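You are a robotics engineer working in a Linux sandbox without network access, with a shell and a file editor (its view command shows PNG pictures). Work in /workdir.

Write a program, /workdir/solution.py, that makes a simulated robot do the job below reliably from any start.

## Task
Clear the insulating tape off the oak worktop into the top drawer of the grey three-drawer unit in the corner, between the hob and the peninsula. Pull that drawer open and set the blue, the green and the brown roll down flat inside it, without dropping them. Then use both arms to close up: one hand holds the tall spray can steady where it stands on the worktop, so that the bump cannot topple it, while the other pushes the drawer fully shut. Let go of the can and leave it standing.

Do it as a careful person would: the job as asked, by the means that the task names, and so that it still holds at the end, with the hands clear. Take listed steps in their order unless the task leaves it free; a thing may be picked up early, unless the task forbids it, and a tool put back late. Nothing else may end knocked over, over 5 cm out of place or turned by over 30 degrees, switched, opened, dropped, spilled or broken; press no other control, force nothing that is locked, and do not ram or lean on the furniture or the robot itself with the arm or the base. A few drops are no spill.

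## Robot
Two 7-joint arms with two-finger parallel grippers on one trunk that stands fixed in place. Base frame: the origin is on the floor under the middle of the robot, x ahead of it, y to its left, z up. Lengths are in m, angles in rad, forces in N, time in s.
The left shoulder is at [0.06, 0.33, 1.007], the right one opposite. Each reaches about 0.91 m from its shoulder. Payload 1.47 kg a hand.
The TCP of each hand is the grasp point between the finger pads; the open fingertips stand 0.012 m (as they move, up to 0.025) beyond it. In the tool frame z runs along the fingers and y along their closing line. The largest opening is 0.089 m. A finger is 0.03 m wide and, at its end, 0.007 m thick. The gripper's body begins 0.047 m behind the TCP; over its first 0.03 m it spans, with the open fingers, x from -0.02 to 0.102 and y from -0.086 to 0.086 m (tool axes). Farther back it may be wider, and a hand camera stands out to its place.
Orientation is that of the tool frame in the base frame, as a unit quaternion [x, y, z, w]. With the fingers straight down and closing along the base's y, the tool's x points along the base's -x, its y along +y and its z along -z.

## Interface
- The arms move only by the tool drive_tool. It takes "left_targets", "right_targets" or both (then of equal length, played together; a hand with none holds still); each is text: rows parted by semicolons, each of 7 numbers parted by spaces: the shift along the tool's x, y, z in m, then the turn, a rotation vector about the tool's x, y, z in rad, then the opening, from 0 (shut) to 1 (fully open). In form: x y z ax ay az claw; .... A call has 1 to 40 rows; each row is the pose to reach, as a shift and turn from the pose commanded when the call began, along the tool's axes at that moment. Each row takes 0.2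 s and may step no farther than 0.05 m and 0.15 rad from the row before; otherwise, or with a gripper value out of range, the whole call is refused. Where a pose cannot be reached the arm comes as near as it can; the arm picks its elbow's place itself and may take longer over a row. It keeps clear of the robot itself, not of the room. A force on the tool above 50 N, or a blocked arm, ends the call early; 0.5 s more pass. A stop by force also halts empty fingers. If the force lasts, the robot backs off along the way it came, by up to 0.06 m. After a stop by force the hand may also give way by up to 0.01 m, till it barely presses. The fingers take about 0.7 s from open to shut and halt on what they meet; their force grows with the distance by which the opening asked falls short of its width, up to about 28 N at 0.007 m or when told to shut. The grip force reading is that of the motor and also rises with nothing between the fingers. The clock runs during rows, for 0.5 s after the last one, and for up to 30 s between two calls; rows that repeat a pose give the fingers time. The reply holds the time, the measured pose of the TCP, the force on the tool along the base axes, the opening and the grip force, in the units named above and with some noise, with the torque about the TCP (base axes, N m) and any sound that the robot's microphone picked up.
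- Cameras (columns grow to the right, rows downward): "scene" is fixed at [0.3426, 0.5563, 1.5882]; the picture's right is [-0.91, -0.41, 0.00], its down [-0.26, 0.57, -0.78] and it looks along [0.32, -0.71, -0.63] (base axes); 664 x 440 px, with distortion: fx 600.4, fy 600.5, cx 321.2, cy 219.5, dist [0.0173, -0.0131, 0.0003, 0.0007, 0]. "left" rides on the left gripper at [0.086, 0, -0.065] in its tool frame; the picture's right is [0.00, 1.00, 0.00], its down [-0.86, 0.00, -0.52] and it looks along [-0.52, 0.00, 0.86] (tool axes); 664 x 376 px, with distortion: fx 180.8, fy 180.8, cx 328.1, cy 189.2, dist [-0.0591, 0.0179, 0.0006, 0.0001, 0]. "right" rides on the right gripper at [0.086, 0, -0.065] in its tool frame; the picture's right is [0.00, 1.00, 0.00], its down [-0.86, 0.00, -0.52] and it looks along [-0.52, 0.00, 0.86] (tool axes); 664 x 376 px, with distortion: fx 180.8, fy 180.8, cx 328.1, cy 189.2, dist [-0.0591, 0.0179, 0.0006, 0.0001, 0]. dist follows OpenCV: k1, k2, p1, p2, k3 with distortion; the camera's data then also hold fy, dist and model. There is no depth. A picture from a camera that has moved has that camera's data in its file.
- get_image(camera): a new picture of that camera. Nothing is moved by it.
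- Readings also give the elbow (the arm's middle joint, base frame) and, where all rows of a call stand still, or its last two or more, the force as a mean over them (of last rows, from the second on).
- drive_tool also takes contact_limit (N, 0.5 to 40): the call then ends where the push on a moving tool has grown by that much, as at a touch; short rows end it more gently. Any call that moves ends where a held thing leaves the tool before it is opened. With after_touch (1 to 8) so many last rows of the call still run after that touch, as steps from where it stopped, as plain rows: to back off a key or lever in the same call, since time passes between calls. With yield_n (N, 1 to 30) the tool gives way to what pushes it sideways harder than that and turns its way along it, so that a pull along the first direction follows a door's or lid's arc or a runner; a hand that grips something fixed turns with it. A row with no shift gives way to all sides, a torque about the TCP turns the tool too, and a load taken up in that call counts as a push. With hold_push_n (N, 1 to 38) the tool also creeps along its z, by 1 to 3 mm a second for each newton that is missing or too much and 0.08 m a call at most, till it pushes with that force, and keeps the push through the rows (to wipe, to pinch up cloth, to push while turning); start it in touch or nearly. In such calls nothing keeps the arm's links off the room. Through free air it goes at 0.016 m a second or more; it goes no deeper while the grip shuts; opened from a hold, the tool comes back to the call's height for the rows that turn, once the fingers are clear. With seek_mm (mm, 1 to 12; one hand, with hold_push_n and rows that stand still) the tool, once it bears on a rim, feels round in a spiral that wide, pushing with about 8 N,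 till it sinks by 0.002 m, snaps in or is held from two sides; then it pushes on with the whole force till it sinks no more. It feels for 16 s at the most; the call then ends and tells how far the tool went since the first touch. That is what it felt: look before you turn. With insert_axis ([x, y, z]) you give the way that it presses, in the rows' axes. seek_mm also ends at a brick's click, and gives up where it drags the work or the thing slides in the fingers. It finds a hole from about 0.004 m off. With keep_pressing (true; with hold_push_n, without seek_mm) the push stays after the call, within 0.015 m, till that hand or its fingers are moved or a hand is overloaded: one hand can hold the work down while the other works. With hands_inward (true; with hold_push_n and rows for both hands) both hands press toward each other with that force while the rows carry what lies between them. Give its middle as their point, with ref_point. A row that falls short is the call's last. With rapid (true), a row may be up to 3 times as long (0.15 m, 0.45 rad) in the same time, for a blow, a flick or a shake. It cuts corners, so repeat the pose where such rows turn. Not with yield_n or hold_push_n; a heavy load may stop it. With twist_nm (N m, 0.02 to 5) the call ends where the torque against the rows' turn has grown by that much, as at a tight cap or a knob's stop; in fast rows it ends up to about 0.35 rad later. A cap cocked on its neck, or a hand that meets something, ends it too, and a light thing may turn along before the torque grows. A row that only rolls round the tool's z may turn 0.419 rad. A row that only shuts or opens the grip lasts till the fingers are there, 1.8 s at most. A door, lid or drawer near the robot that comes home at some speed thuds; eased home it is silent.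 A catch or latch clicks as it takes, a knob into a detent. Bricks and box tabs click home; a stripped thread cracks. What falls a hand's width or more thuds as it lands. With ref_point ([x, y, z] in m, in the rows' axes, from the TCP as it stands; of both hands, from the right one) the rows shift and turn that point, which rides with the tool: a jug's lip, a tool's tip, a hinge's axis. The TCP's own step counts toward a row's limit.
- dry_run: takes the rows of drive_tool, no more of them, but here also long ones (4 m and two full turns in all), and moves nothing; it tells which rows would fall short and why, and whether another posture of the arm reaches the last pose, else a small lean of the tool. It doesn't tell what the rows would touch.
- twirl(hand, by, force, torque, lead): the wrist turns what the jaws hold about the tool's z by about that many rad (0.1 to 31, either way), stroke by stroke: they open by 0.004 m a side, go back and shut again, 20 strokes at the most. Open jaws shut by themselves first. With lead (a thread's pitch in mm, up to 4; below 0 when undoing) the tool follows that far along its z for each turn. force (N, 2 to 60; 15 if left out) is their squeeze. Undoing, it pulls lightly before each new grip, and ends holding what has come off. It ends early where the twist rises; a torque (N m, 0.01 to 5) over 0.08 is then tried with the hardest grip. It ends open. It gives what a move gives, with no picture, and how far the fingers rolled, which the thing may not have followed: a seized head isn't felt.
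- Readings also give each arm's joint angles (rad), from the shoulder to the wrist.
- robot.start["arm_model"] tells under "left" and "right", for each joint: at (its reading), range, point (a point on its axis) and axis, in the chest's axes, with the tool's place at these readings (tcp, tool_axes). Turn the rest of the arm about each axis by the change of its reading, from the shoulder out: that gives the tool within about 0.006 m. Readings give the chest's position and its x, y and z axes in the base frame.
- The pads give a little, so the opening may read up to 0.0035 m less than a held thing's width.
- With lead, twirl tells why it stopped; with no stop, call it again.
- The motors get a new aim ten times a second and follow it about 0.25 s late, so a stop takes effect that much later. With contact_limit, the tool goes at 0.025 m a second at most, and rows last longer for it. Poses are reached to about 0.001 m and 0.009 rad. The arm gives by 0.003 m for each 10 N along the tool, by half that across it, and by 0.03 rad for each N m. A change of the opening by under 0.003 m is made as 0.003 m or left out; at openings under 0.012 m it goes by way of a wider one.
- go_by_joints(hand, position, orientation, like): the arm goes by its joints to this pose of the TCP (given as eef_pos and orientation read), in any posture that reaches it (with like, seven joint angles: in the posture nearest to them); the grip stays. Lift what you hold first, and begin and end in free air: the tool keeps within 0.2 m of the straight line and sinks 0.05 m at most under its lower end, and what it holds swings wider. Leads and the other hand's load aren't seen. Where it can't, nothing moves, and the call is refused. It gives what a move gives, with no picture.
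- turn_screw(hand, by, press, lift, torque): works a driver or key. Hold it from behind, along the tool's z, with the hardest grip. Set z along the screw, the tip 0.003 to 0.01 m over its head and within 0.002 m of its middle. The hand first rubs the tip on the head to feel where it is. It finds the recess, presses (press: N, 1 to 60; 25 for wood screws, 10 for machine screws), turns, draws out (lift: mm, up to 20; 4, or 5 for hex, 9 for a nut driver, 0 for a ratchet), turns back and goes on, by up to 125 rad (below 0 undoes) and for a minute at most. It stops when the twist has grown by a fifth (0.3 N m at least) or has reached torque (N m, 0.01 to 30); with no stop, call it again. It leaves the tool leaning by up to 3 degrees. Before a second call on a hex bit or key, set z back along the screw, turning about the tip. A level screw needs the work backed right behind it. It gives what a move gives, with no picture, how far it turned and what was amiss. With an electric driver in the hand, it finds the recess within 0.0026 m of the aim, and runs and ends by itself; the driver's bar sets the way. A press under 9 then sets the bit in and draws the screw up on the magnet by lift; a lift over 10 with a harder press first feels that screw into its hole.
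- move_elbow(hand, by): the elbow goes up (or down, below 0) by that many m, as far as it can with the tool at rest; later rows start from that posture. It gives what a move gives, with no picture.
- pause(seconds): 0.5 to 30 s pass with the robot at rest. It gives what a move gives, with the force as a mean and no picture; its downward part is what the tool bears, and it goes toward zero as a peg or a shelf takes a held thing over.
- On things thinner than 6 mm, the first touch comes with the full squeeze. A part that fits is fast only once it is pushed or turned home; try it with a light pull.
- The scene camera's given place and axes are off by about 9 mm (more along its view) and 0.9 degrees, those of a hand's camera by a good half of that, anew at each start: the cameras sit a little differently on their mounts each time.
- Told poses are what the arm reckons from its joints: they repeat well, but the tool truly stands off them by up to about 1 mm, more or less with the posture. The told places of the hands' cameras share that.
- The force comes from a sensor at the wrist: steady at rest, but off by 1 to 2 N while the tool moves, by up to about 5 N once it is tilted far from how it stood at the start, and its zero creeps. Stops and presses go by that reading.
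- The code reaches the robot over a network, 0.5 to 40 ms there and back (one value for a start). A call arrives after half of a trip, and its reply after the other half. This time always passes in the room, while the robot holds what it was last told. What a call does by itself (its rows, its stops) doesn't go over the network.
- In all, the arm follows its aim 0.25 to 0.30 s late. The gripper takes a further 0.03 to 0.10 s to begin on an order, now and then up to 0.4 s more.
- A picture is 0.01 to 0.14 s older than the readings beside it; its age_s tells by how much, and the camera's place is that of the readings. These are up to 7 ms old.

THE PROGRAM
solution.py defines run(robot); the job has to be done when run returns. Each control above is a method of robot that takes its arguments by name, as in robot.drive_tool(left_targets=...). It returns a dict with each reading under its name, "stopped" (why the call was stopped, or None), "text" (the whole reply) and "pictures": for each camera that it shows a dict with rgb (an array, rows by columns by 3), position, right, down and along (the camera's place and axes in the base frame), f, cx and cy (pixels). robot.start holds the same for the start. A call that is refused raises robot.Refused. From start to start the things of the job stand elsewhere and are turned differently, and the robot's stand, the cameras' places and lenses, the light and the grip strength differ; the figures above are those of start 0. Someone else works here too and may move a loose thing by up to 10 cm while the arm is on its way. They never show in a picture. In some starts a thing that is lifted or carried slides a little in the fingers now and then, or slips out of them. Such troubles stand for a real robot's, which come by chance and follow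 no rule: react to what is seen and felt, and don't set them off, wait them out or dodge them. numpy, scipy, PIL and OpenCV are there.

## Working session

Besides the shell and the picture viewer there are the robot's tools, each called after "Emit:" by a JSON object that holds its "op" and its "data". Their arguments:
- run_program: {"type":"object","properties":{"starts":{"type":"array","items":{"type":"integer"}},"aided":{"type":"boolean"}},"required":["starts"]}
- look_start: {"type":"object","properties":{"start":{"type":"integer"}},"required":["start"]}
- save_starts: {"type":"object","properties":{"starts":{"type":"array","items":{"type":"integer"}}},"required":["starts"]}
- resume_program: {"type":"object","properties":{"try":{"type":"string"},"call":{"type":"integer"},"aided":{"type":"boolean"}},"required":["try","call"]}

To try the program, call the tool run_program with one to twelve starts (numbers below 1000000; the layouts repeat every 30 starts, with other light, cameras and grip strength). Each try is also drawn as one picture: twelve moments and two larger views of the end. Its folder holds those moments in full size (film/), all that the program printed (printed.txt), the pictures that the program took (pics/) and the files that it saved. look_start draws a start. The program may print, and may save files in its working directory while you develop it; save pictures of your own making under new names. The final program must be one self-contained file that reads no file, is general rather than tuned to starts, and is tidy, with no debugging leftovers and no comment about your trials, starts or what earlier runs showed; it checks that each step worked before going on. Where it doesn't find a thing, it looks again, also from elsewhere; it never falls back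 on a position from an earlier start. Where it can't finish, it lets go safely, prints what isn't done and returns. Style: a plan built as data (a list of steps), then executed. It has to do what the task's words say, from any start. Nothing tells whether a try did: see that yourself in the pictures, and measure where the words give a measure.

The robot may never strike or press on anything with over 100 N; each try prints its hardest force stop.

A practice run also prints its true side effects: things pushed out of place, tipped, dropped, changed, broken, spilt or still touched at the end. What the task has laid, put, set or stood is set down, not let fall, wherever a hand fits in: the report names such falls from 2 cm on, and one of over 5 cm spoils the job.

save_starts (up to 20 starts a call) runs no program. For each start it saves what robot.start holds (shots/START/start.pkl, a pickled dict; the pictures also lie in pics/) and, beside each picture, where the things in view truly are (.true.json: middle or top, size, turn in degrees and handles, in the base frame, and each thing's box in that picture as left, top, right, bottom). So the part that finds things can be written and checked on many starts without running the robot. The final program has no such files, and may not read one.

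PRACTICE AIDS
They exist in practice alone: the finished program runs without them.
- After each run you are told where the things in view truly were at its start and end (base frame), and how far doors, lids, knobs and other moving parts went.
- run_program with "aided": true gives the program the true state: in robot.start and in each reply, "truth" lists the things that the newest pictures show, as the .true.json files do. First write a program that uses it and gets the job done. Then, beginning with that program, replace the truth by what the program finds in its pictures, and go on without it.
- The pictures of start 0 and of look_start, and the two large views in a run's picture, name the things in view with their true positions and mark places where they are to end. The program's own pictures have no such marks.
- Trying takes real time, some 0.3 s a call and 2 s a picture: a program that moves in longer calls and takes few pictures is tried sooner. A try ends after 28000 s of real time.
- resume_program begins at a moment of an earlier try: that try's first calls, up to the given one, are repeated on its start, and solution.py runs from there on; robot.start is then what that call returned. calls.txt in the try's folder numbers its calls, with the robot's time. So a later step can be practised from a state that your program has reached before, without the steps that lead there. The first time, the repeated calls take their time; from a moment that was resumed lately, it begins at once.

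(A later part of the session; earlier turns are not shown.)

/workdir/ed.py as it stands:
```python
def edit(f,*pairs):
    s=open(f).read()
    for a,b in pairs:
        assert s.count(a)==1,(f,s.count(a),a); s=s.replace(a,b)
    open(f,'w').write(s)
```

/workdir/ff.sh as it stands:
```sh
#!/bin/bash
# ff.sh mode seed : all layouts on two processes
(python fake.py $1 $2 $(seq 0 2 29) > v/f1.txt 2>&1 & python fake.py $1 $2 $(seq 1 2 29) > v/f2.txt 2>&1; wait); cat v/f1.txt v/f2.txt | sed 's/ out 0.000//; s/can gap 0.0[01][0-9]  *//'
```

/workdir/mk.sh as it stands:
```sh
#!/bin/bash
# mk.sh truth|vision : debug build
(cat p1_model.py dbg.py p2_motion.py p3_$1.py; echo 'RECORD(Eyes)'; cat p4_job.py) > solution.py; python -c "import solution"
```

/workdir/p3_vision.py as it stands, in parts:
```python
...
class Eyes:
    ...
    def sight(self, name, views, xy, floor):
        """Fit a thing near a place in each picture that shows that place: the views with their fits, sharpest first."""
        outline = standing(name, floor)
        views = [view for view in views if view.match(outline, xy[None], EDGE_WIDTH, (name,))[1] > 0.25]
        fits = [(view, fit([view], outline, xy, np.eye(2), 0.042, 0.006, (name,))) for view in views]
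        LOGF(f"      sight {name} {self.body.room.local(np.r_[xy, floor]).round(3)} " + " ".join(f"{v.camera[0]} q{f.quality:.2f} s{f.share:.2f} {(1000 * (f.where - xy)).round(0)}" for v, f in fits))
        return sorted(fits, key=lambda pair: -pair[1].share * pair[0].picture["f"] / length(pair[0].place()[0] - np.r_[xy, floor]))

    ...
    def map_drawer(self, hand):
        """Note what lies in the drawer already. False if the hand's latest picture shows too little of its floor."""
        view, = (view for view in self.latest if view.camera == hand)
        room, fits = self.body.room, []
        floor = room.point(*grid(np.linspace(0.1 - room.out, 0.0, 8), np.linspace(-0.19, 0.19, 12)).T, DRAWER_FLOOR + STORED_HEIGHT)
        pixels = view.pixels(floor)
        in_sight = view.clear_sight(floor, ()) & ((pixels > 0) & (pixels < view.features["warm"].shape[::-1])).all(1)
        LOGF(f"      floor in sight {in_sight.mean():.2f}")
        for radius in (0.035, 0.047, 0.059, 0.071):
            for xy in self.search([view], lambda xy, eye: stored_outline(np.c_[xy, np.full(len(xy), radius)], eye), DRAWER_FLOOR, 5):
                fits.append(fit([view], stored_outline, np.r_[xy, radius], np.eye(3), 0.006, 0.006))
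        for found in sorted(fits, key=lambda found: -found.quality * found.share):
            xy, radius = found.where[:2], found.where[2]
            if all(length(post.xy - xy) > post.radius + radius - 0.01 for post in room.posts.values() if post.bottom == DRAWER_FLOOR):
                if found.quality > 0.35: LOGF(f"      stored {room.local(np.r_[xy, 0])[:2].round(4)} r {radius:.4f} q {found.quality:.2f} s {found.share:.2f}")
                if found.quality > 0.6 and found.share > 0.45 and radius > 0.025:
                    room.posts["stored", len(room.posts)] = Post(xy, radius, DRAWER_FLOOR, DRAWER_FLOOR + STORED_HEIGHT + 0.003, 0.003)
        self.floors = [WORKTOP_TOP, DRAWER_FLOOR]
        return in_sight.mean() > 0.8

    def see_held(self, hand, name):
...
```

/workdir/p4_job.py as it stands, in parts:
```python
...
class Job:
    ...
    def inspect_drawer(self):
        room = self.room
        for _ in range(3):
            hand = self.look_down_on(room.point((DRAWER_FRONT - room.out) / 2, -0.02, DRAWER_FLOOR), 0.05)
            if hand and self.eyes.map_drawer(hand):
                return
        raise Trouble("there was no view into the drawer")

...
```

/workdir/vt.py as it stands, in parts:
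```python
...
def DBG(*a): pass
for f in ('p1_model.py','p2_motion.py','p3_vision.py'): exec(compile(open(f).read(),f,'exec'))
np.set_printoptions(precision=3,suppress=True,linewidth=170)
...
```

```bash
cd /workdir && python - <<'E'
from ed import edit
edit('p3_vision.py',
('''"""Note what lies in the drawer already. False if the hand's latest picture shows too little of its floor."""''','''"""Note what the hand's latest picture shows in the drawer; returns how much of the floor was in sight."""'''),
("        return in_sight.mean() > 0.8\n","        return in_sight.mean()\n"),("found.share > 0.45 and radius","found.share > 0.5 and radius"))
edit('p4_job.py',
('''        for _ in range(3):
            hand = self.look_down_on''','''        for needed in (0.92, 0.85, 0.75, 0.6):
            hand = self.look_down_on'''),
("if hand and self.eyes.map_drawer(hand):","if hand and self.eyes.map_drawer(hand) > needed:"))
E
sed -n 1,200p fake.py | head -120; time ./ff.sh - 1 | cut -c1-170; ./mk.sh vision
```

```text
"""Offline stand-in: kinematics + crude contacts. usage: fake.py mode seed layouts..."""
import sys,time,os,traceback
os.environ['OMP_NUM_THREADS']=os.environ['OPENBLAS_NUM_THREADS']='1'
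from util import load,frame
LOG=[]
def LOGF(s): LOG.append(s)
def DBG(*a): pass
def DBGPIC(*a): pass
for f in ('p1_model.py','p2_motion.py','p3_truth.py','p4_job.py'): exec(compile(open(f).read(),f,'exec'))
class Fake:
    class Refused(Exception): pass
    def __init__(s,i,mode,seed):
        s.start,T=load(i);s.rng=np.random.default_rng(1000*seed+i);s.mode=mode
        O,n,l=frame(T);s.room=Room(O,np.arctan2(n[1],n[0]));s.arms={h:Arm(s.start,h) for h in HANDS}
        s.q={h:np.array(s.start[h+'_joint angles']) for h in HANDS};s.w={h:FULL_OPENING for h in HANDS}
        s.cmd={h:tuple(a[0] for a in s.arms[h].pose(s.q[h][None])) for h in HANDS}
        s.things={n:np.array(T[n+' insulating tape']['centre']) for n in ROLLS};s.things['can']=np.array(T['spray can']['centre'])
        s.tm=s.room.point(0.46,0.1,0.943);s.hold={h:None for h in HANDS};s.calls=0;s.notes=[]
        s.victim=s.rng.choice(list(ROLLS)+['can']) if 'm' in mode else None
        s.slip=s.rng.uniform(0.02,1.3) if 's' in mode else 9e9
        s.start=dict(s.start,truth=s.truth());s.worst=(1,'')
    def truth(s):
        r=s.room
        t=[dict(name='upper corner drawer',axis=-r.inward,handles=[r.point(-r.out,0,KNOB_HEIGHT)]),dict(name='tape measure',centre=s.tm)]
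        t+=[dict(name='spray can' if n=='can' else n+' insulating tape',centre=c.copy()) for n,c in s.things.items()]
        return t+[dict(name='roll of x',centre=r.point(a-r.out,b,0.74),size=[d]) for a,b,d in((0.137,-0.006,0.12),(0.134,0.156,0.108),(0.286,0.154,0.108))]
    def get_image(s,camera): return dict(truth=s.truth())
    def reply(s,stopped=None):
        s.calls+=1;r=dict(stopped=stopped)
        for h in HANDS:
            (p,),(R,)=s.arms[h].pose(s.q[h][None])
            r.update({h+'_eef_pos':p,h+'_orientation':Rotation.from_matrix(R).as_quat(),h+'_joint angles':s.q[h].copy(),h+'_opening':s.w[h]})
        return r
    def disturb(s,h,p):
        n=s.victim
        if n and length(s.things[n]-p)<0.09 and s.things[n][2]>0.9 and not s.hold[h]:
            s.victim=None;c,r,g=s.arms[h].balls(s.q[h][None],s.w[h])
            for _ in range(100):
                new=s.things[n]+s.rng.uniform(0.05,0.1)*level(np.array(s.rng.uniform(-np.pi,np.pi)));lo=s.room.local(new)
                top=1.109 if n=='can' else 0.93
                free=(np.hypot(np.maximum(0,length(c[0,:,:2]-new[:2])-0.033),np.maximum(0,c[0,:,2]-top))-r).min()>0.005
                if free and lo[0]>0.045 and lo[1]<0.375 and all(length((new-o)[:2])>0.075 for k,o in list(s.things.items())+[(0,s.tm)] if k!=n) and min(length((new-s.arms[k].shoulder)[:2]) for k in HANDS)<0.91:
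                    s.notes.append(f'moved {n} to {lo[:2].round(3)} reach {min(length((new-s.arms[k].shoulder)[:2]) for k in HANDS):.3f}');s.things[n]=new;break
    def audit(s,h):
        c,r,g=s.arms[h].balls(s.q[h][None],s.w[h]);c=c[0];can=s.things['can']
        r=r-np.r_[np.full(len(ARM_BALLS),ARM_MARGIN),np.where(g[len(ARM_BALLS):],FINGER_MARGIN,PALM_MARGIN)]
        d=np.hypot(np.maximum(0,length(c[:,:2]-can[:2])-0.033),np.maximum(0,np.maximum(c[:,2]-1.109,0.91-c[:,2])))-r
        if s.w[h]<0.07 and s.hold[h] and s.hold[h][0]=='can': d=d[~g]
        if d.min()<s.worst[0]: s.worst=(d.min(),[l for l in LOG if l.startswith('==')][-1][3:20]+f' {h} ball {d.argmin()} w {s.w[h]:.3f} '+sys._getframe(1).f_code.co_name)
    def go_by_joints(s,hand,position,like,orientation):
        for q in np.linspace(s.q[hand],like,12):
            s.q[hand]=q;s.disturb(hand,s.arms[hand].pose(q[None])[0][0]);s.audit(hand)
        q=(q+s.rng.normal(0,0.025,7))[None];R=Rotation.from_quat(orientation).as_matrix()
        for _ in range(8): q,_=s.arms[hand].step(q,np.array(position),R,1e-5)
        s.q[hand]=q[0];s.cmd[hand]=(np.array(position),R)
        return s.reply()
    def move_drawer(s,out):
        for n,c in s.things.items():
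            if c[2]<0.8 and not any(v and v[0]==n for v in s.hold.values()): s.things[n]=c-(out-s.room.out)*s.room.inward
        s.room.out=out
    def drive_tool(s,contact_limit=None,yield_n=None,**kw):
        (k,text),=kw.items();h=k.split('_')[0];rows=np.array([r.split() for r in text.split(';')],float);room=s.room
        d=np.diff(np.r_[np.zeros((1,6)),rows[:,:6]],axis=0)
        if len(rows)>40 or length(d[:,:3]).max()>0.05 or length(d[:,3:]).max()>0.15: raise s.Refused('rows')
        p0,R0=s.cmd[h];prev=np.zeros(6);arm=s.arms[h]
        for row in rows:
            for x in np.linspace(prev,row[:6],int(length((row[:6]-prev)[:3])/(0.001 if contact_limit else 0.006))+2)[1:]:
                p,R=p0+R0@x[:3],R0@Rotation.from_rotvec(x[3:]).as_matrix();q=s.q[h][None];was=s.cmd[h][0]
                for _ in range(3): q,miss=arm.step(q,p,R,1e-5)
                if miss[0]>0.003 or arm.slack(q)[0]<-0.13: s.notes.append('SHORT');return s.reply('short')
                s.q[h]=q[0];s.cmd[h]=(p,R);s.disturb(h,p);s.audit(h);lo=room.local(p);tipz=lo[2]+fingertip(s.w[h])*R[2,2]
                if s.hold[h] and s.hold[h][0]=='knob': s.move_drawer(room.out-(p-was)@room.inward)
                elif s.hold[h] and s.hold[h][0] in ROLLS:
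                    n=s.hold[h][0];c=s.things[n]=p+R@s.hold[h][1];floor=WORKTOP_TOP if room.local(c)[0]>0.006 and c[2]>0.88 else DRAWER_FLOOR
                    s.slip-=length(p-was)
                    if s.slip<0:
                        s.slip=9e9;s.hold[h]=None;s.w[h]=0.0;s.things[n]=np.r_[c[:2],floor+0.0095];s.notes.append(f'slip {n} {room.local(c).round(2)}');return s.reply('left')
                    if c[2]-0.0095<floor and p[2]<was[2] and contact_limit: return s.reply('touch')
                elif tipz<PANEL_TOP and abs(lo[1])<0.27:
                    if lo[0]<PANEL_FACE-room.out+0.011:
                        deep=lo[0]+tip_reach(s.w[h],R,room.inward)-(PANEL_FACE-room.out)
                        if deep>room.out: s.move_drawer(0.0);return s.reply('touch')
                        if deep>0: s.move_drawer(room.out-deep)
                    elif s.w[h]<0.01:
                        deep=PANEL_BACK-room.out-(lo[0]-tip_reach(0.0,R,-room.inward))
                        if deep>0: s.move_drawer(room.out+deep)
            prev=row[:6]
        w=rows[-1,6]*FULL_OPENING;p,R=s.cmd[h]
        if w>s.w[h]+0.002:
            if s.hold[h] and s.hold[h][0] in ROLLS:
                c=s.things[s.hold[h][0]];floor=WORKTOP_TOP if c[2]>0.9 else DRAWER_FLOOR
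                if c[2]-floor>0.02: s.notes.append('DROP')
                c[2]=floor+0.0095
            s.hold[h]=None
        if not s.hold[h]:
            if w<s.w[h]:
                for n,c,dia in [(n,c,0.066 if n=='can' else 0.062) for n,c in s.things.items()]+[('knob',room.point(-room.out,0,KNOB_HEIGHT),0.034)]:
                    if w<dia<s.w[h] and length((c-p)[:2])<0.03 and abs(c[2]-p[2])<(0.07 if n=='can' else 0.04): s.hold[h]=(n,(c-p)@R*(1,0,1));w=dia-0.0005
            s.w[h]=w
        return s.reply()
if __name__=='__main__':
    mode,seed=sys.argv[1],int(sys.argv[2]);real=print
    for i in map(int,sys.argv[3:]):
        LOG.clear();f=Fake(i,mode,seed);t=time.time();said=[];print=lambda *a:said.append(' '.join(map(str,a)))
        try: run(f)
        except Exception: said.append(traceback.format_exc()[-900:])
        print=real;open(f'v/fake_{i}.txt','w').write('\n'.join(LOG))
        ev=[l.split()[0] for l in LOG if l.split()[0] in('missed','not','blocked','slipped')];tch=sum(l.startswith('touched') for l in LOG)
        print(i,' '.join(said).split('Not done')[0],f'{time.time()-t:.0f}s calls {f.calls} down {tch} in {sum(c[2]<0.8 for c in f.things.values())} out {f.room.out:.3f} can gap {f.worst[0]:.3f} {f.worst[1] if f.worst[0]<0.008 else ""}',*ev,*f.notes,flush=True)
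0 Done. 24s calls 110 down 3 in 3 
2 Done. 23s calls 103 down 3 in 3 
4 Done. 17s calls 103 down 3 in 3 
6 Done. 19s calls 106 down 3 in 3 
8 Done. 21s calls 107 down 3 in 3 
10 Done. 21s calls 115 down 3 in 3 
12 Done. 16s calls 105 down 3 in 3 
14 Done. 22s calls 109 down 3 in 3 
16 Done. 17s calls 105 down 3 in 3 
18 Done. 18s calls 114 down 3 in 3 
20 Done. 19s calls 115 down 3 in 3 
22 Done. 50s calls 135 down 4 in 3 
24 Done. 16s calls 104 down 3 in 3 
26 Done. 28s calls 118 down 3 in 3 
28 Done. 21s calls 112 down 3 in 3 
1 Done. 27s calls 114 down 3 in 3 
3 Done. 20s calls 109 down 3 in 3 
5 Done. 40s calls 133 down 4 in 3 
7 Done. 17s calls 105 down 3 in 3 
9 Done. 16s calls 103 down 3 in 3 
11 Done. 19s calls 105 down 3 in 3 
13 Done. 17s calls 105 down 3 in 3 
15 Done. 17s calls 103 down 3 in 3 
17 Done. 23s calls 110 down 3 in 3 
19 Done. 19s calls 109 down 3 in 3 
21 Done. 19s calls 110 down 3 in 3 
23 Done. 17s calls 114 down 3 in 3 
25 Done. 19s calls 112 down 3 in 3 
27 Done. 19s calls 114 down 3 in 3 
29 Done. 18s calls 105 down 3 in 3 
real	5m33.729s
user	10m7.908s
sys	0m25.038s
```

```bash
cd /workdir && ./mk.sh vision && wc -l solution.py && grep -c "truth" solution.py && grep -n "truth" solution.py | cut -c1-140; ls runs | tail -4
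```

```text
1689 solution.py
2
320:            r=s.robot.get_image(camera=camera); _CALLS[-1]['pics'].append((camera,r.get('truth'))); return r
328:                _CALLS.append(dict(method=name,args=a,pics=[],state={k:v for k,v in b.state.items() if k not in('pictures','truth','text
010_start56
011_start32
012_start0
012_start32
```

```bash
cd /workdir && ls && wc -l p1_model.py p2_motion.py p3_vision.py p4_job.py dbg.py solution.py && cat mk.sh
```

```text
base.py
cal.py
dbg.py
ds.py
dset.py
ed.py
fake.py
ff.sh
hops.py
hops2.py
kin0.py
m1.py
m2.py
m3.py
m4.py
m5.py
mk.sh
mont.py
old
p1_model.py
p2_motion.py
p3_truth.py
p3_vision.py
p4_job.py
pics
pm.py
replay.py
rp.py
rr.sh
rs.py
rsum.sh
runs
shots
solution.py
start0
summ.py
t1.py
t2.py
t3.py
t4.py
t5.py
t6.py
t7.py
t8.py
t_can.py
t_can2.py
t_can3.py
t_col.py
t_counter.py
t_f.py
t_fin.py
t_knob.py
t_q.py
t_st.py
util.py
v
vt.py
   305 p1_model.py
   252 p2_motion.py
   485 p3_vision.py
   611 p4_job.py
    35 dbg.py
  1689 solution.py
  3377 total
#!/bin/bash
# mk.sh truth|vision : debug build
(cat p1_model.py dbg.py p2_motion.py p3_$1.py; echo 'RECORD(Eyes)'; cat p4_job.py) > solution.py; python -c "import solution"
```

```bash
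cd /workdir && cat p1_model.py dbg.py p2_motion.py
```

```text
"""Clear three rolls of insulating tape into the corner drawer and shut it, steadying the spray can.

Every motion is first rehearsed on a model of the arm and the room; every place comes from the
cameras or from touch. Places on the counter are given as (in, left, up) from the knob of the
shut drawer: "in" points at the wall, "left" along the worktop toward the hob.
"""
from collections import namedtuple

import cv2
import numpy as np
from scipy import optimize
from scipy.sparse.csgraph import dijkstra
from scipy.spatial.transform import Rotation

HANDS = ("left", "right")
OTHER = {"left": "right", "right": "left"}
CAMERAS = (*HANDS, "scene")
ROLLS = ("blue", "green", "brown")
TITLES = {"can": "spray can", **{name: name + " roll" for name in ROLLS}}
UP = np.array([0.0, 0.0, 1.0])
FULL_OPENING = 0.0889
HAND_CAMERA = np.array([0.086, 0.0, -0.065])

# Sizes of the furniture and the things, in metres.
WORKTOP_TOP, WORKTOP_UNDERSIDE, WORKTOP_EDGE, WORKTOP_DEPTH = 0.910, 0.870, 0.008, 0.60
PENINSULA_EDGE, HOB_EDGE = -0.32, 0.41
KNOB_HEIGHT, KNOB_RADIUS = 0.779, 0.016
PANEL_FACE, PANEL_BACK, PANEL_TOP, PANEL_HALF_WIDTH = 0.029, 0.052, 0.868, 0.272
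DRAWER_FLOOR, DRAWER_RIM, DRAWER_FRONT, DRAWER_HALF_WIDTH = 0.728, 0.826, 0.062, 0.222
ROLL_RADIUS, ROLL_HOLE, ROLL_HEIGHT = 0.031, 0.0165, 0.019
CAN_RADIUS, CAN_HEIGHT, CAN_LID = 0.0325, 0.199, 0.147

# Boxes (name, low corner, high corner) in counter coordinates; the drawer's ride with it.
FIXED_BOXES = [
    ("worktop", (WORKTOP_EDGE, -1.0, WORKTOP_UNDERSIDE), (0.7, 2.0, WORKTOP_TOP)),
    ("hob", (0.05, HOB_EDGE, WORKTOP_UNDERSIDE), (0.56, 1.0, WORKTOP_TOP + 0.012)),
    ("peninsula", (-2.0, -1.2, 0.0), (0.7, PENINSULA_EDGE + 0.005, WORKTOP_TOP)),
    ("peninsula knobs", (-0.75, -1.2, 0.74), (-0.35, PENINSULA_EDGE + 0.025, 0.84)),
    ("left cupboards", (PANEL_FACE, 0.25, 0.0), (0.7, 2.0, WORKTOP_UNDERSIDE)),
    ("left knobs", (-0.01, 0.48, 0.0), (0.7, 2.0, 0.83)),
    ("corner post", (PANEL_FACE, -0.4, 0.0), (0.7, -0.25, WORKTOP_UNDERSIDE)),
    ("lower drawers", (PANEL_FACE, -0.3, 0.0), (0.7, 0.3, 0.69)),
    ("lower knobs", (-0.01, -0.02, 0.0), (0.7, 0.02, 0.63)),
    ("wall", (WORKTOP_DEPTH, -2.0, 0.0), (1.0, 2.0, 3.0)),
    ("wall cupboards", (0.26, -1.0, 1.345), (1.0, 2.0, 3.0)),
]
UNSEEN_CAN = ("unseen can", (WORKTOP_EDGE, -1.0, WORKTOP_TOP), (0.7, 2.0, WORKTOP_TOP + CAN_HEIGHT))
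DRAWER_BOXES = [
    ("knob", (-0.008, -KNOB_RADIUS, KNOB_HEIGHT - KNOB_RADIUS),
     (PANEL_FACE, KNOB_RADIUS, KNOB_HEIGHT + KNOB_RADIUS)),
    ("panel", (PANEL_FACE, -PANEL_HALF_WIDTH, 0.69), (PANEL_BACK, PANEL_HALF_WIDTH, PANEL_TOP)),
    ("front wall", (PANEL_BACK - 0.006, -0.255, 0.70), (DRAWER_FRONT, 0.255, DRAWER_RIM)),
    ("left wall", (PANEL_BACK, DRAWER_HALF_WIDTH, 0.70), (0.52, 0.255, DRAWER_RIM)),
    ("right wall", (PANEL_BACK, -0.255, 0.70), (0.52, -DRAWER_HALF_WIDTH, DRAWER_RIM)),
    ("floor", (PANEL_BACK, -0.255, 0.69), (0.52, 0.255, DRAWER_FLOOR)),
]
# The robot's own stand, in the base frame.
PLATE_FRONT, PLATE_HALF_WIDTH = 0.162, 0.465
STAND_BOXES = [
    ("plate", (-0.14, -PLATE_HALF_WIDTH, 0.0), (PLATE_FRONT, PLATE_HALF_WIDTH, 0.742)),
    ("mast", (-0.14, -0.04, 0.0), (-0.06, 0.04, 2.0)),
]

# Balls (link, x, y, z, radius) that cover the upright right arm, from its shoulder.
ARM_BALLS = np.array([
    (0, 0, 0, -0.235, 0.066), (0, 0, 0, -0.15, 0.055), (0, 0, 0, -0.08, 0.058),
    (1, 0, 0.045, 0, 0.072), (1, 0, -0.045, 0, 0.072),
    (2, 0, 0.04, 0.09, 0.066), (2, 0, -0.04, 0.09, 0.066), (2, 0, 0, 0.16, 0.052),
    (3, 0.02, 0, 0.23, 0.054), (3, 0.0525, 0.015, 0.293, 0.060), (3, 0.0525, -0.055, 0.293, 0.064),
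    (4, 0.015, -0.065, 0.335, 0.056), (4, -0.025, -0.06, 0.37, 0.055), (4, -0.025, 0, 0.37, 0.052),
    (4, -0.025, 0, 0.42, 0.047), (4, -0.025, 0, 0.46, 0.047),
    (5, -0.025, -0.01, 0.50, 0.046), (5, -0.025, -0.04, 0.535, 0.043), (5, -0.025, -0.053, 0.57, 0.041),
    (5, -0.025, -0.053, 0.60, 0.041), (5, -0.025, -0.048, 0.6355, 0.045),
    (6, -0.025, -0.015, 0.6355, 0.043), (6, -0.025, 0.015, 0.6355, 0.045), (6, -0.06, 0.005, 0.63, 0.047),
    (6, -0.101, 0, 0.625, 0.047), (6, -0.101, 0, 0.665, 0.043), (6, -0.101, 0, 0.70, 0.043),
    (6, -0.06, 0, 0.672, 0.036), (7, -0.101, 0.044, 0.72, 0.020),
])
# Balls (x, y, z, radius) in the tool frame that cover the gripper's body and its camera.
PALM_BALLS = np.array(
    [(0, y, -0.066, 0.022) for y in (-0.032, -0.011, 0.011, 0.032)]
    + [(x, y, -0.056, 0.011) for x in (-0.011, 0.011) for y in (-0.042, 0.042)]
    + [(0, y, -0.09, 0.030) for y in (-0.023, 0, 0.023)]
    + [(0, -0.012, -0.12, 0.038), (0, 0.012, -0.12, 0.038), (0, 0, -0.15, 0.042)]
    + [(-0.054, y, z, 0.009) for y in (-0.009, 0.009) for z in (-0.087, -0.115)]
    + [(-0.045, 0, -0.101, 0.018), (0.088, 0, -0.072, 0.025), (0.06, 0, -0.095, 0.014)])
ARM_MARGIN, PALM_MARGIN, FINGER_MARGIN = 0.010, 0.004, 0.002
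AMPLE = 0.03  # room beyond the margins that counts as plenty

# A straight move of the tool; p, R, width and out (the drawer's travel) hold one entry per
# candidate. touch names what the fingers, and the roll held at this tool-frame pose, may touch.
Leg = namedtuple("Leg", "p R width touch out held", defaults=((), None, None))
# An upright cylinder in the base frame, and the distance to keep from it.
Post = namedtuple("Post", "xy radius bottom top margin")


class Trouble(Exception):
    """A step could not be done."""


def attitude(heading, tilt, roll=0.0):
    """Tool axes for fingers that lean from straight down toward a heading; roll 0 has the camera on top."""
    angles = np.stack(np.broadcast_arrays(heading, np.pi - np.asarray(tilt), np.pi + np.asarray(roll)), -1)
    return Rotation.from_euler("ZYZ", angles).as_matrix()


def level(heading):
    """The level unit vector of a heading."""
    return np.stack([np.cos(heading), np.sin(heading), np.zeros_like(heading)], -1)


def about_up(angle):
    """The turn about the vertical by an angle."""
    return Rotation.from_rotvec(np.asarray(angle)[..., None] * UP).as_matrix()


def length(vectors):
    return np.linalg.norm(vectors, axis=-1)


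def turn_between(R0, R1):
    """The rotation vector, in base axes, that takes R0 to R1."""
    return Rotation.from_matrix(R1 @ np.swapaxes(R0, -1, -2)).as_rotvec()


def fingertip(width):
    """How far the fingertips stand beyond the TCP at an opening."""
    return np.sqrt(0.055 ** 2 - (np.asarray(width) / 2 - 0.009) ** 2) - 0.030


def tip_reach(width, R, direction):
    """How far the foremost corner of a fingertip lies from the TCP along a direction."""
    along = direction @ R
    return (0.015 * np.abs(along[..., 0]) + (np.asarray(width) / 2 + 0.007) * np.abs(along[..., 1])
            + fingertip(width) * along[..., 2])


def finger_balls(width):
    """Balls (x, y, z, radius) that cover both fingers, one set per opening."""
    half, tip = width / 2, fingertip(width)
    knuckle = 0.041 + 0.74 * half
    one = [(x, half + 0.0035, tip - 0.0035, 0.004) for x in (-0.0115, 0, 0.0115)]
    one += [(x, half + 0.005, tip - 0.016, 0.007) for x in (-0.009, 0.009)]
    one += [(x, half + 0.007, tip - 0.031, 0.009) for x in (-0.007, 0.007)]
    one += [(0, half + 0.008, tip - 0.047, 0.014), (0, (half + knuckle) / 2 + 0.004, tip - 0.062, 0.013),
            (0, knuckle, -0.040 - 0.78 * half, 0.013), (0, knuckle / 2 + 0.022, -0.064 - 0.48 * half, 0.011)]
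    balls = np.stack([np.stack(np.broadcast_arrays(*ball), -1) for ball in one], -2)
    return np.concatenate([balls, balls * (1, -1, 1, 1)], -2)


def hand_balls(p, R, width, held=None):
    """Centres, padded radii and a mask of the parts that grip, for a batch of tool poses."""
    count = len(p)
    parts = [np.broadcast_to(PALM_BALLS + (0, 0, 0, PALM_MARGIN), (count,) + PALM_BALLS.shape)]
    fingers = finger_balls(np.broadcast_to(width, count).astype(float)) + (0, 0, 0, FINGER_MARGIN)
    parts.append(fingers)
    if held is not None:
        middle, axes = held
        rim = middle + (ROLL_RADIUS - 0.009) * level(np.arange(12) * np.pi / 6) @ axes.T
        parts.append(np.broadcast_to(np.c_[rim, np.full(12, 0.0095 + FINGER_MARGIN)], (count, 12, 4)))
    balls = np.concatenate(parts, 1)
    centres = p[:, None] + balls[..., :3] @ np.swapaxes(R, 1, 2)
    return centres, balls[0, :, 3], np.arange(balls.shape[1]) >= len(PALM_BALLS)


def ball_gap(centres, radii, others, other_radii):
    """The least gap between two sets of balls, for each entry of a batch."""
    a, b = centres.astype(np.float32), others.astype(np.float32)
    square = (a * a).sum(-1)[..., None] + (b * b).sum(-1)[..., None, :] - 2 * a @ np.swapaxes(b, -1, -2)
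    gaps = np.sqrt(np.maximum(square, 0)) - (radii[:, None] + other_radii).astype(np.float32)
    return gaps.min((-1, -2))


class Arm:
    """Kinematics of one arm, for batches of joint angles."""

    def __init__(self, start, hand):
        model = start["arm_model"][hand]
        chest, origin = np.array(start["chest axes"]).T, np.array(start["chest position"])
        self.limits = np.array(model["range"])
        self.side = 1.0 if hand == "left" else -1.0
        self.set_axes(np.array(model["point"]) @ chest.T + origin, np.array(model["axis"]) @ chest.T)
        self.tool_p = chest @ model["tcp"] + origin
        self.tool_R = Rotation.from_matrix(chest @ np.array(model["tool_axes"]).T).as_matrix()
        # Restate the model for the upright arm, so that joint readings can be used as they are.
        upright = self.links(-np.array([model["at"]]))
        tool_p, tool_R = self.tool(upright)
        points, axes = self.joints(upright)
        self.tool_p, self.tool_R = tool_p[0], tool_R[0]
        self.set_axes(points[0], axes[0])
        self.shoulder = self.points[0]
        self.ball_links = ARM_BALLS[:, 0].astype(int)
        self.ball_places = self.shoulder + ARM_BALLS[:, 1:4] * (1, -self.side, 1)

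    def set_axes(self, points, axes):
        self.points, self.axes = points, axes / length(axes)[:, None]
        self.cross = np.cross(np.eye(3), self.axes[:, None])

    def links(self, q):
        """The turn and shift of each link, from the base to the hand."""
        sin, cos = np.sin(q)[..., None, None], np.cos(q)[..., None, None]
        own = np.eye(3) + sin * self.cross + (1 - cos) * (self.cross @ self.cross)
        own_shift = self.points[..., None] - own @ self.points[..., None]
        turns, shifts = [np.broadcast_to(np.eye(3), (len(q), 3, 3))], [np.zeros((len(q), 3, 1))]
        for joint in range(7):
            shifts.append(shifts[-1] + turns[-1] @ own_shift[:, joint])
            turns.append(turns[-1] @ own[:, joint])
        return np.stack(turns, 1), np.stack(shifts, 1)[..., 0]

    def tool(self, links):
        turns, shifts = links
        return turns[:, 7] @ self.tool_p + shifts[:, 7], turns[:, 7] @ self.tool_R

    def joints(self, links):
        turns, shifts = links[0][:, :7], links[1][:, :7]
        return np.einsum("njab,jb->nja", turns, self.points) + shifts, np.einsum("njab,jb->nja", turns, self.axes)

    def pose(self, q):
        return self.tool(self.links(q))

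    def step(self, q, p, R, damping):
        """One least joint move toward the poses, as the robot makes it, and the miss before that move."""
        links = self.links(q)
        (now_p, now_R), (points, axes) = self.tool(links), self.joints(links)
        jacobian = np.concatenate([np.cross(axes, now_p[:, None] - points), 0.3 * axes], -1)
        miss = np.concatenate([p - now_p, 0.3 * turn_between(now_R, R)], -1)
        pull = np.linalg.solve(np.swapaxes(jacobian, 1, 2) @ jacobian + damping * np.eye(6), miss[..., None])
        move = (jacobian @ pull)[..., 0]
        return q + move / np.maximum(1, np.abs(move).max(1, keepdims=True) / 0.5), length(miss)

    def solve(self, p, R, rng):
        """A random elbow-up posture for each pose, and whether it reaches that pose."""
        low, high = (-1.0, -0.7, -1.3, 0.8, -2.8, -1.0, -2.8), (1.0, 1.2, 1.3, 2.6, 2.8, 2.0, 2.8)
        q = rng.uniform(low, high, (len(p), 7))
        q[:, 0] -= self.side * np.arctan2(p[:, 1] - self.shoulder[1], p[:, 0] - self.shoulder[0])
        for damping in np.geomspace(1e-2, 1e-5, 30):
            q, miss = self.step(q, p, R, damping)
            q = (q + np.pi) % (2 * np.pi) - np.pi
            q[:, 3] = np.clip(np.abs(q[:, 3]), 0.5, 3.1)
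        return q, (miss < 5e-4) & (self.slack(q) > 0)

    def slack(self, q):
        """How far a posture stays from the joint limits and from the stretched arm."""
        return np.minimum(np.minimum(q - self.limits[:, 0], self.limits[:, 1] - q).min(-1) - 0.10, q[..., 3] - 0.58)

    def balls(self, q, width, held=None):
        """Centres, padded radii and a mask of the parts that grip: the arm's balls, then the hand's."""
        turns, shifts = links = self.links(q)
        arm = np.einsum("nsab,sb->nsa", turns[:, self.ball_links], self.ball_places) + shifts[:, self.ball_links]
        centres, radii, grips = hand_balls(*self.tool(links), width, held)
        return (np.concatenate([arm, centres], 1), np.r_[ARM_BALLS[:, 4] + ARM_MARGIN, radii],
                np.r_[np.zeros(len(ARM_BALLS), bool), grips])

    def self_gap(self, centres, radii):
        """The least gap between far and near parts of the arm itself."""
        link = np.r_[self.ball_links, np.full(len(radii) - len(ARM_BALLS), 8)]
        pairs = ((link >= 6, link <= 2, 0.0), ((link == 4) | (link == 5), link <= 1, 0.015),
                 (link == 8, (link == 3) | (link == 4), 0.0))
        return np.min([ball_gap(centres[:, a], radii[a], centres[:, b], radii[b]) + spare
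                       for a, b, spare in pairs], 0)


class Room:
    """Where the counter, its drawer and the loose things are believed to be."""

    def __init__(self, origin, heading):
        self.place(origin, heading)
        self.out = 0.0   # how far the drawer stands out
        self.posts = {}  # loose things by name

    def place(self, origin, heading):
        self.origin, self.heading = np.array([origin[0], origin[1], 0.0]), heading
        self.axes = about_up(heading)
        self.inward = self.axes[:, 0]

    def point(self, inward, left, up):
        return self.origin + np.stack(np.broadcast_arrays(inward, left, up), -1) @ self.axes.T

    def local(self, p):
        return (p - self.origin) @ self.axes

    def gap(self, centres, radii, grips, touch=(), out=None):
        """The least gap between the balls and the room (at most AMPLE), for each entry of a batch."""
        out = np.broadcast_to(self.out if out is None else out, len(centres))
        local = self.local(centres)
        fixed = FIXED_BOXES if "can" in self.posts else FIXED_BOXES + [UNSEEN_CAN]
        least = np.full(len(centres), AMPLE)
        for points, boxes, posts in ((centres, STAND_BOXES, self.posts), (local, fixed, {}),
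                                     (local + out[:, None, None] * (1, 0, 0), DRAWER_BOXES, {})):
            points = points.astype(np.float32)
            low, high = points.min(0), points.max(0)
< truncated lines 291-322 >
...')); init(self,Spy(robot),body)
    cls.__init__=new_init
    def wrap(name,f):
        def g(self,*a,**k):
            b=self.body
            if not _DEPTH[0]:
                _CALLS.append(dict(method=name,args=a,pics=[],state={k:v for k,v in b.state.items() if k not in('pictures','truth','text','arm_model')},out=b.room.out if b.room else 0,held=dict(b.held),
                    origin=(b.room.origin,b.room.heading) if b.room else None))
            _DEPTH[0]+=1
            try: r=f(self,*a,**k)
            finally: _DEPTH[0]-=1
            if not _DEPTH[0]:
                _pk.dump(_CALLS,open('calls.pkl','wb'))
                if b.room: LOGF(f"   eyes#{len(_CALLS)-1} {name} {a if name!='expect' else a[0]} -> {r} seen {sorted(map(str,self.seen))} out {b.room.out:.3f} "+' '.join(f"{n}{np.round(b.room.local(np.r_[p.xy,0])[:2],3).tolist()}" for n,p in b.room.posts.items() if n in TITLES))
            return r
        return g
    for name in ('find_counter','look','expect','forget','see_knob','feel_counter','see_drawer','see_held','map_drawer','map_worktop','forget_drawer'): setattr(cls,name,wrap(name,getattr(cls,name)))


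# A rehearsed motion: the posture it begins in, its legs, the posture it ends in, its cost and its sequel.
Option = namedtuple("Option", "hand q legs q_end cost then", defaults=(None,))
JOINT_SWEEP = np.array([0.8, 0.8, 0.5, 0.6, 0.3, 0.3, 0.12])  # about how far the arm moves per radian
FREE_AIR = 0.08  # the robot may choose a joint move's posture itself, so such moves keep this far from the room


def select(leg, index):
    """The leg of some candidates out of a batch."""
    def part(value, dims):
        return value[index] if np.ndim(value) > dims else value
    return leg._replace(p=part(leg.p, 1), R=part(leg.R, 2), width=part(leg.width, 0), out=part(leg.out, 0))


def tightness(gap):
    """The cost of passing close to something."""
    return 2.0 * (1 - gap / AMPLE) ** 3


class Body:
    """The robot with its latest readings: rehearses motions on the model and makes them."""

    def __init__(self, robot):
        self.robot, self.state, self.room = robot, dict(robot.start), None
        self.arms = {hand: Arm(robot.start, hand) for hand in HANDS}
        self.aims = {hand: self.pose(hand) for hand in HANDS}
        self.openings = {hand: self.width(hand) for hand in HANDS}
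        self.held = dict.fromkeys(HANDS)
        self.rng = np.random.default_rng(0)

    def q(self, hand):
        return np.array(self.state[hand + "_joint angles"])

    def pose(self, hand):
        return np.array(self.state[hand + "_eef_pos"]), Rotation.from_quat(self.state[hand + "_orientation"]).as_matrix()

    def width(self, hand):
        return float(np.clip(self.state[hand + "_opening"], 0, FULL_OPENING))

    def holds(self, hand, radius):
        """Whether the fingers, told to shut, stand on something round of this size."""
        return -0.008 < self.width(hand) - 2 * radius < 0.005

    def nearest_hands(self, place):
        return sorted(HANDS, key=lambda hand: length(self.arms[hand].shoulder[:2] - place[:2]))

    def balls(self, hand):
        centres, radii, _ = self.arms[hand].balls(self.q(hand)[None], self.width(hand), self.held[hand])
        return centres[0], radii

    # Rehearsing

    def gap(self, hand, q, width, touch=(), out=None, held=None, pad=0.0):
        """The least gap to the room, the arm itself and the other arm, for a batch of postures."""
        centres, radii, grips = self.arms[hand].balls(q, width, held)
        least = self.arms[hand].self_gap(centres, radii)
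        centres, radii, grips = centres[:, 5:], radii[5:], grips[5:]
        others, other_radii = self.balls(OTHER[hand])
        beyond = np.maximum(0, np.maximum(centres.min((0, 1)) - others, others - centres.max((0, 1))))
        near = length(beyond) < other_radii + radii.max() + AMPLE
        if near.any():
            least = np.minimum(least, ball_gap(centres, radii, others[near], other_radii[near]) - 0.01)
        return np.minimum(least, self.room.gap(centres, radii + pad, grips, touch, out))

    def rehearse(self, hand, q, legs, spare=0.0):
        """Follow the legs from each posture: the least gap on each leg (below 0 if it fails) and the end postures."""
        arm, q = self.arms[hand], q.copy()
        gaps, out = np.full((len(q), len(legs)), -1.0), np.full(len(q), self.room.out)
        alive = np.arange(len(q))
        for number, leg in enumerate(legs):
            leg, now, track = select(leg, alive), q[alive], []
            p0, R0 = arm.pose(now)
            shift, turn = leg.p - p0, turn_between(R0, leg.R)
            count = int(max(length(shift).max() / 0.012, length(turn).max() / 0.06)) + 1
            shares, smooth = np.arange(1, count + 1) / count, np.ones(len(now), bool)
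            for share in shares:
                p, R, before = p0 + share * shift, Rotation.from_rotvec(share * turn).as_matrix() @ R0, now
                for _ in range(2):
                    now, miss = arm.step(now, p, R, 1e-5)
                smooth &= (miss < 0.004) & (np.abs(now - before).max(1) < 0.25)
                smooth &= arm.slack(now) > np.minimum(0, arm.slack(q[alive]) - 0.02)
                track.append(now)
            out_end = out[alive] if leg.out is None else leg.out
            outs = out[alive] + shares[:, None] * (out_end - out[alive])
            q[alive], out[alive] = now, out_end
            widths = np.broadcast_to(leg.width, outs.shape)
            if smooth.any():
                along = self.gap(hand, np.array(track)[:, smooth].reshape(-1, 7), widths[:, smooth].ravel(),
                                 leg.touch, outs[:, smooth].ravel(), leg.held)
                gaps[alive[smooth], number] = along.reshape(count, -1).min(0) + spare
            alive = alive[gaps[alive, number] >= 0]
            if not len(alive):
                break
        return gaps, q

    def sift(self, hand, legs, cost):
        """The candidates whose corner poses are in reach and leave the hand clear, the best first."""
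        index, cost, out = np.arange(len(cost)), np.array(cost, float), None
        for leg in legs:
            out = out if leg.out is None else leg.out
            leg = select(leg._replace(out=out), index)
            p, R = np.broadcast_to(leg.p, (len(index), 3)), np.broadcast_to(leg.R, (len(index), 3, 3))
            wrist = np.einsum("na,nab->nb", self.arms[hand].shoulder - p, R) + (0, 0, 0.247)
            gap = self.room.gap(*hand_balls(p, R, leg.width, leg.held), leg.touch, leg.out)
            cost[index] += tightness(gap) / len(legs)
            index = index[(gap >= 0) & (np.hypot(np.hypot(wrist[:, 0], wrist[:, 1]) - 0.076, wrist[:, 2]) < 0.6465)]
            if not len(index):
                break
        return index[np.argsort(cost[index])]

    def options(self, hand, legs, cost, start=None, batch=300, batches=6):
        """Rehearse a batch of candidate motions and return those that work, the cheapest first.

        They begin in the posture start or, without one, in any posture at the first leg's pose.
        """
        arm, found = self.arms[hand], []
        order = self.sift(hand, legs, cost)
        if start is None and len(order):
            order = np.resize(order, max(len(order), 2 * batch))
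        for first in range(0, min(len(order), batch * batches), batch):
            stride = max(1, len(order) // (batch * batches)) if first else 1
            index = order[first::stride][:batch]
            if start is None:
                entry = select(legs[0], index)
                q, reached = arm.solve(np.broadcast_to(entry.p, (len(index), 3)), entry.R, self.rng)
                q, index = q[reached], index[reached]
            else:
                q = np.tile(start, (len(index), 1))
            if not len(index):
                continue
            gaps, q_end = self.rehearse(hand, q, [select(leg, index) for leg in legs])
            total = cost[index] + (tightness(gaps.min(1)) + tightness(gaps).mean(1)) / 2
            total += 0.25 * length((q - self.q(hand)) * JOINT_SWEEP) + 0.1 * length((q_end - q) * JOINT_SWEEP)
            total += 0.5 * (1 - np.minimum(0.3, np.minimum(arm.slack(q), arm.slack(q_end))) / 0.3) ** 2
            found += [Option(hand, q[k], [select(leg, index[k]) for leg in legs], q_end[k], total[k])
                      for k in np.flatnonzero(gaps.min(1) >= 0)]
            if len(found) >= 20:
                break
        return sorted(found, key=lambda option: option.cost)

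    def way_out(self, hand, q, width, count=120):
        """The posture in free air, or nearest to that, which a straight move of the tool leads to from q."""
        arm, held = self.arms[hand], self.held[hand]
        (p,), (R,) = arm.pose(q[None])
        away = self.rng.normal(0, 0.6, (count, 3)) + UP - self.rng.uniform(0, 1, (count, 1)) * R[:, 2]
        shift = away / length(away)[:, None] * self.rng.uniform(0.03, 0.25, (count, 1))
        needed = min(0.008, self.gap(hand, q[None], width, held=held)[0] - 0.002)
        gaps, ends = self.rehearse(hand, np.tile(q, (count, 1)), [Leg(p + shift, R, width, held=held)], -needed)
        ends = np.r_[[q], ends[gaps[:, 0] >= 0]]
        crowding = np.maximum(0, 0.01 - self.gap(hand, ends, width, held=held, pad=FREE_AIR))
        return ends[np.argmin(10 * crowding + length(arm.pose(ends)[0] - p))]

    def route(self, hand, start, goal, width):
        """Postures between which the joints can run straight from the start to the goal, or None."""
        arm, held, ends = self.arms[hand], self.held[hand], np.array([start, goal])

        def clear(a, b, pad):
            q = np.linspace(a, b, int(np.abs(b - a) @ JOINT_SWEEP / 0.025) + 2)
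            away = np.abs(q[:, None] - ends) @ JOINT_SWEEP
            needed = np.minimum(0.008, (end_gaps - 0.002 + 0.05 * away).min(1))
            return (self.gap(hand, q, width, held=held, pad=pad) >= needed).all()

        for pad, spread in ((FREE_AIR - 0.02, 0.4), (0.03, 0.6), (0.01, 0.5), (0.0, 1.0)):
            end_gaps = self.gap(hand, ends, width, held=held, pad=pad)
            shares = np.clip(self.rng.uniform(-0.3, 1.3, (400, 1)), 0, 1)
            q = start + shares * (goal - start) + self.rng.normal(0, spread, (400, 7)) * self.rng.uniform(0.2, 1, (400, 1))
            q = np.r_[ends, q[(arm.slack(q) > 0) & (self.gap(hand, q, width, held=held, pad=pad) > 0.025)]]
            weights = length((q[:, None] - q) * np.maximum(JOINT_SWEEP, 0.3)) ** 1.1 + 0.15
            checked = set()
            for _ in range(250):
                before, path = dijkstra(weights, indices=0, return_predecessors=True)[1], [1]
                while before[path[-1]] >= 0:
                    path.append(before[path[-1]])
                if path[-1] != 0:
                    break
                for a, b in zip(path, path[1:]):
                    if (a, b) not in checked and not clear(q[a], q[b], pad):
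                        weights[a, b] = weights[b, a] = np.inf
                        break
                    checked.add((a, b))
                else:
                    LOGF(f"route pad {pad} ends {end_gaps.round(3)} nodes {len(path)}")
                    return list(q[path[::-1]])
        return None

    # Moving

    def note(self, reply, hand, aim=None):
        """Keep the readings, and the pose that the hand is now told to hold."""
        self.state.update(reply)
        p, R = self.pose(hand)
        if aim is not None and not reply["stopped"] and length(aim[0] - p) < 0.004:
            p, R = (p + aim[0]) / 2, Rotation.from_rotvec(turn_between(R, aim[1]) / 2).as_matrix() @ R
        self.aims[hand] = (p, R)
        DBG(self, reply, hand, aim)
        return not reply["stopped"]

    def drive(self, hand, steps, aim, **feel):
        opening = np.clip(self.openings[hand] / FULL_OPENING, 0, 1)
        rows = ";".join(" ".join(f"{value:.5f}" for value in (*step, opening)) for step in steps)
        reply = self.robot.drive_tool(**{hand + "_targets": rows}, **feel)
        return self.note(reply, hand, None if "yield_n" in feel else aim)

    def line(self, hand, p, R=None, speed=0.12, **feel):
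        """Move straight to a pose, easing in and out. False if the move was stopped."""
        p0, R0 = self.aims[hand]
        R = R0 if R is None else R
        step = np.r_[p - p0, turn_between(R0, R)].reshape(2, 3) @ R0
        count = int(min(39, max(length(step[0]) / speed, length(step[1]) / 0.45) / 0.2)) + 1
        shares = np.arange(1, count + 1) / count
        if "contact_limit" not in feel:
            shares -= 0.07 * np.sin(2 * np.pi * shares)
        return self.drive(hand, shares[:, None] * step.ravel(), (p, R), **feel)

    def grip(self, hand, width, rows=1, **feel):
        """Drive the fingers to an opening; returns the opening reached."""
        self.openings[hand] = width
        self.drive(hand, np.zeros((rows, 6)), self.aims[hand], **feel)
        return self.width(hand)

    def hop(self, hand, goal, depth=0):
        """Run the joints straight to a posture, in parts short enough to keep the tool near a line."""
        arm = self.arms[hand]
        q = np.linspace(self.q(hand), goal, 11)
        p, R = arm.pose(q)
        bow, sag = length(p - np.linspace(p[0], p[-1], 11)).max(), min(p[0, 2], p[-1, 2]) - p[:, 2].min()
        if depth < 4 and (bow > 0.08 or sag > 0.025 or np.abs(q[-1] - q[0]).max() > 1.6):
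            return self.hop(hand, q[5], depth + 1) and self.hop(hand, goal, depth + 1)
        LOGF(f"hop {hand} like {np.round(goal, 3).tolist()} bow {bow:.3f} sag {sag:.3f} self {arm.self_gap(*arm.balls(q, self.width(hand))[:2]).min():.3f}")
        try:
            reply = self.robot.go_by_joints(hand=hand, position=p[-1].tolist(), like=goal.tolist(),
                                            orientation=Rotation.from_matrix(R[-1]).as_quat().tolist())
        except self.robot.Refused as refusal:
            LOGF(f"hop refused {refusal}")
            return False
        if np.abs(np.array(reply[hand + "_joint angles"]) - goal).max() > 0.3: LOGF("HOP DEVIATED")
        return self.note(reply, hand, (p[-1], R[-1])) and np.abs(self.q(hand) - goal).max() < 0.4

    def travel(self, hand, goal, width):
        """Go to a posture: straight out into free air, by the joints round whatever is in the way, and straight in."""
        arm, widest = self.arms[hand], max(width, self.width(hand))
        path = self.route(hand, *(self.way_out(hand, q, widest) for q in (self.q(hand), goal)), widest)
        if path is None:
            return False
        if self.held[hand] is None and abs(width - self.width(hand)) > 0.003:
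            self.grip(hand, width)

        def slide(q):
            (p,), (R,) = arm.pose(q[None])
            return length(p - self.pose(hand)[0]) < 0.01 or self.line(hand, p, R)
        return (slide(path[0]) and all(np.abs(q - self.q(hand)).max() < 0.02 or self.hop(hand, q) for q in path[1:])
                and slide(goal))
```

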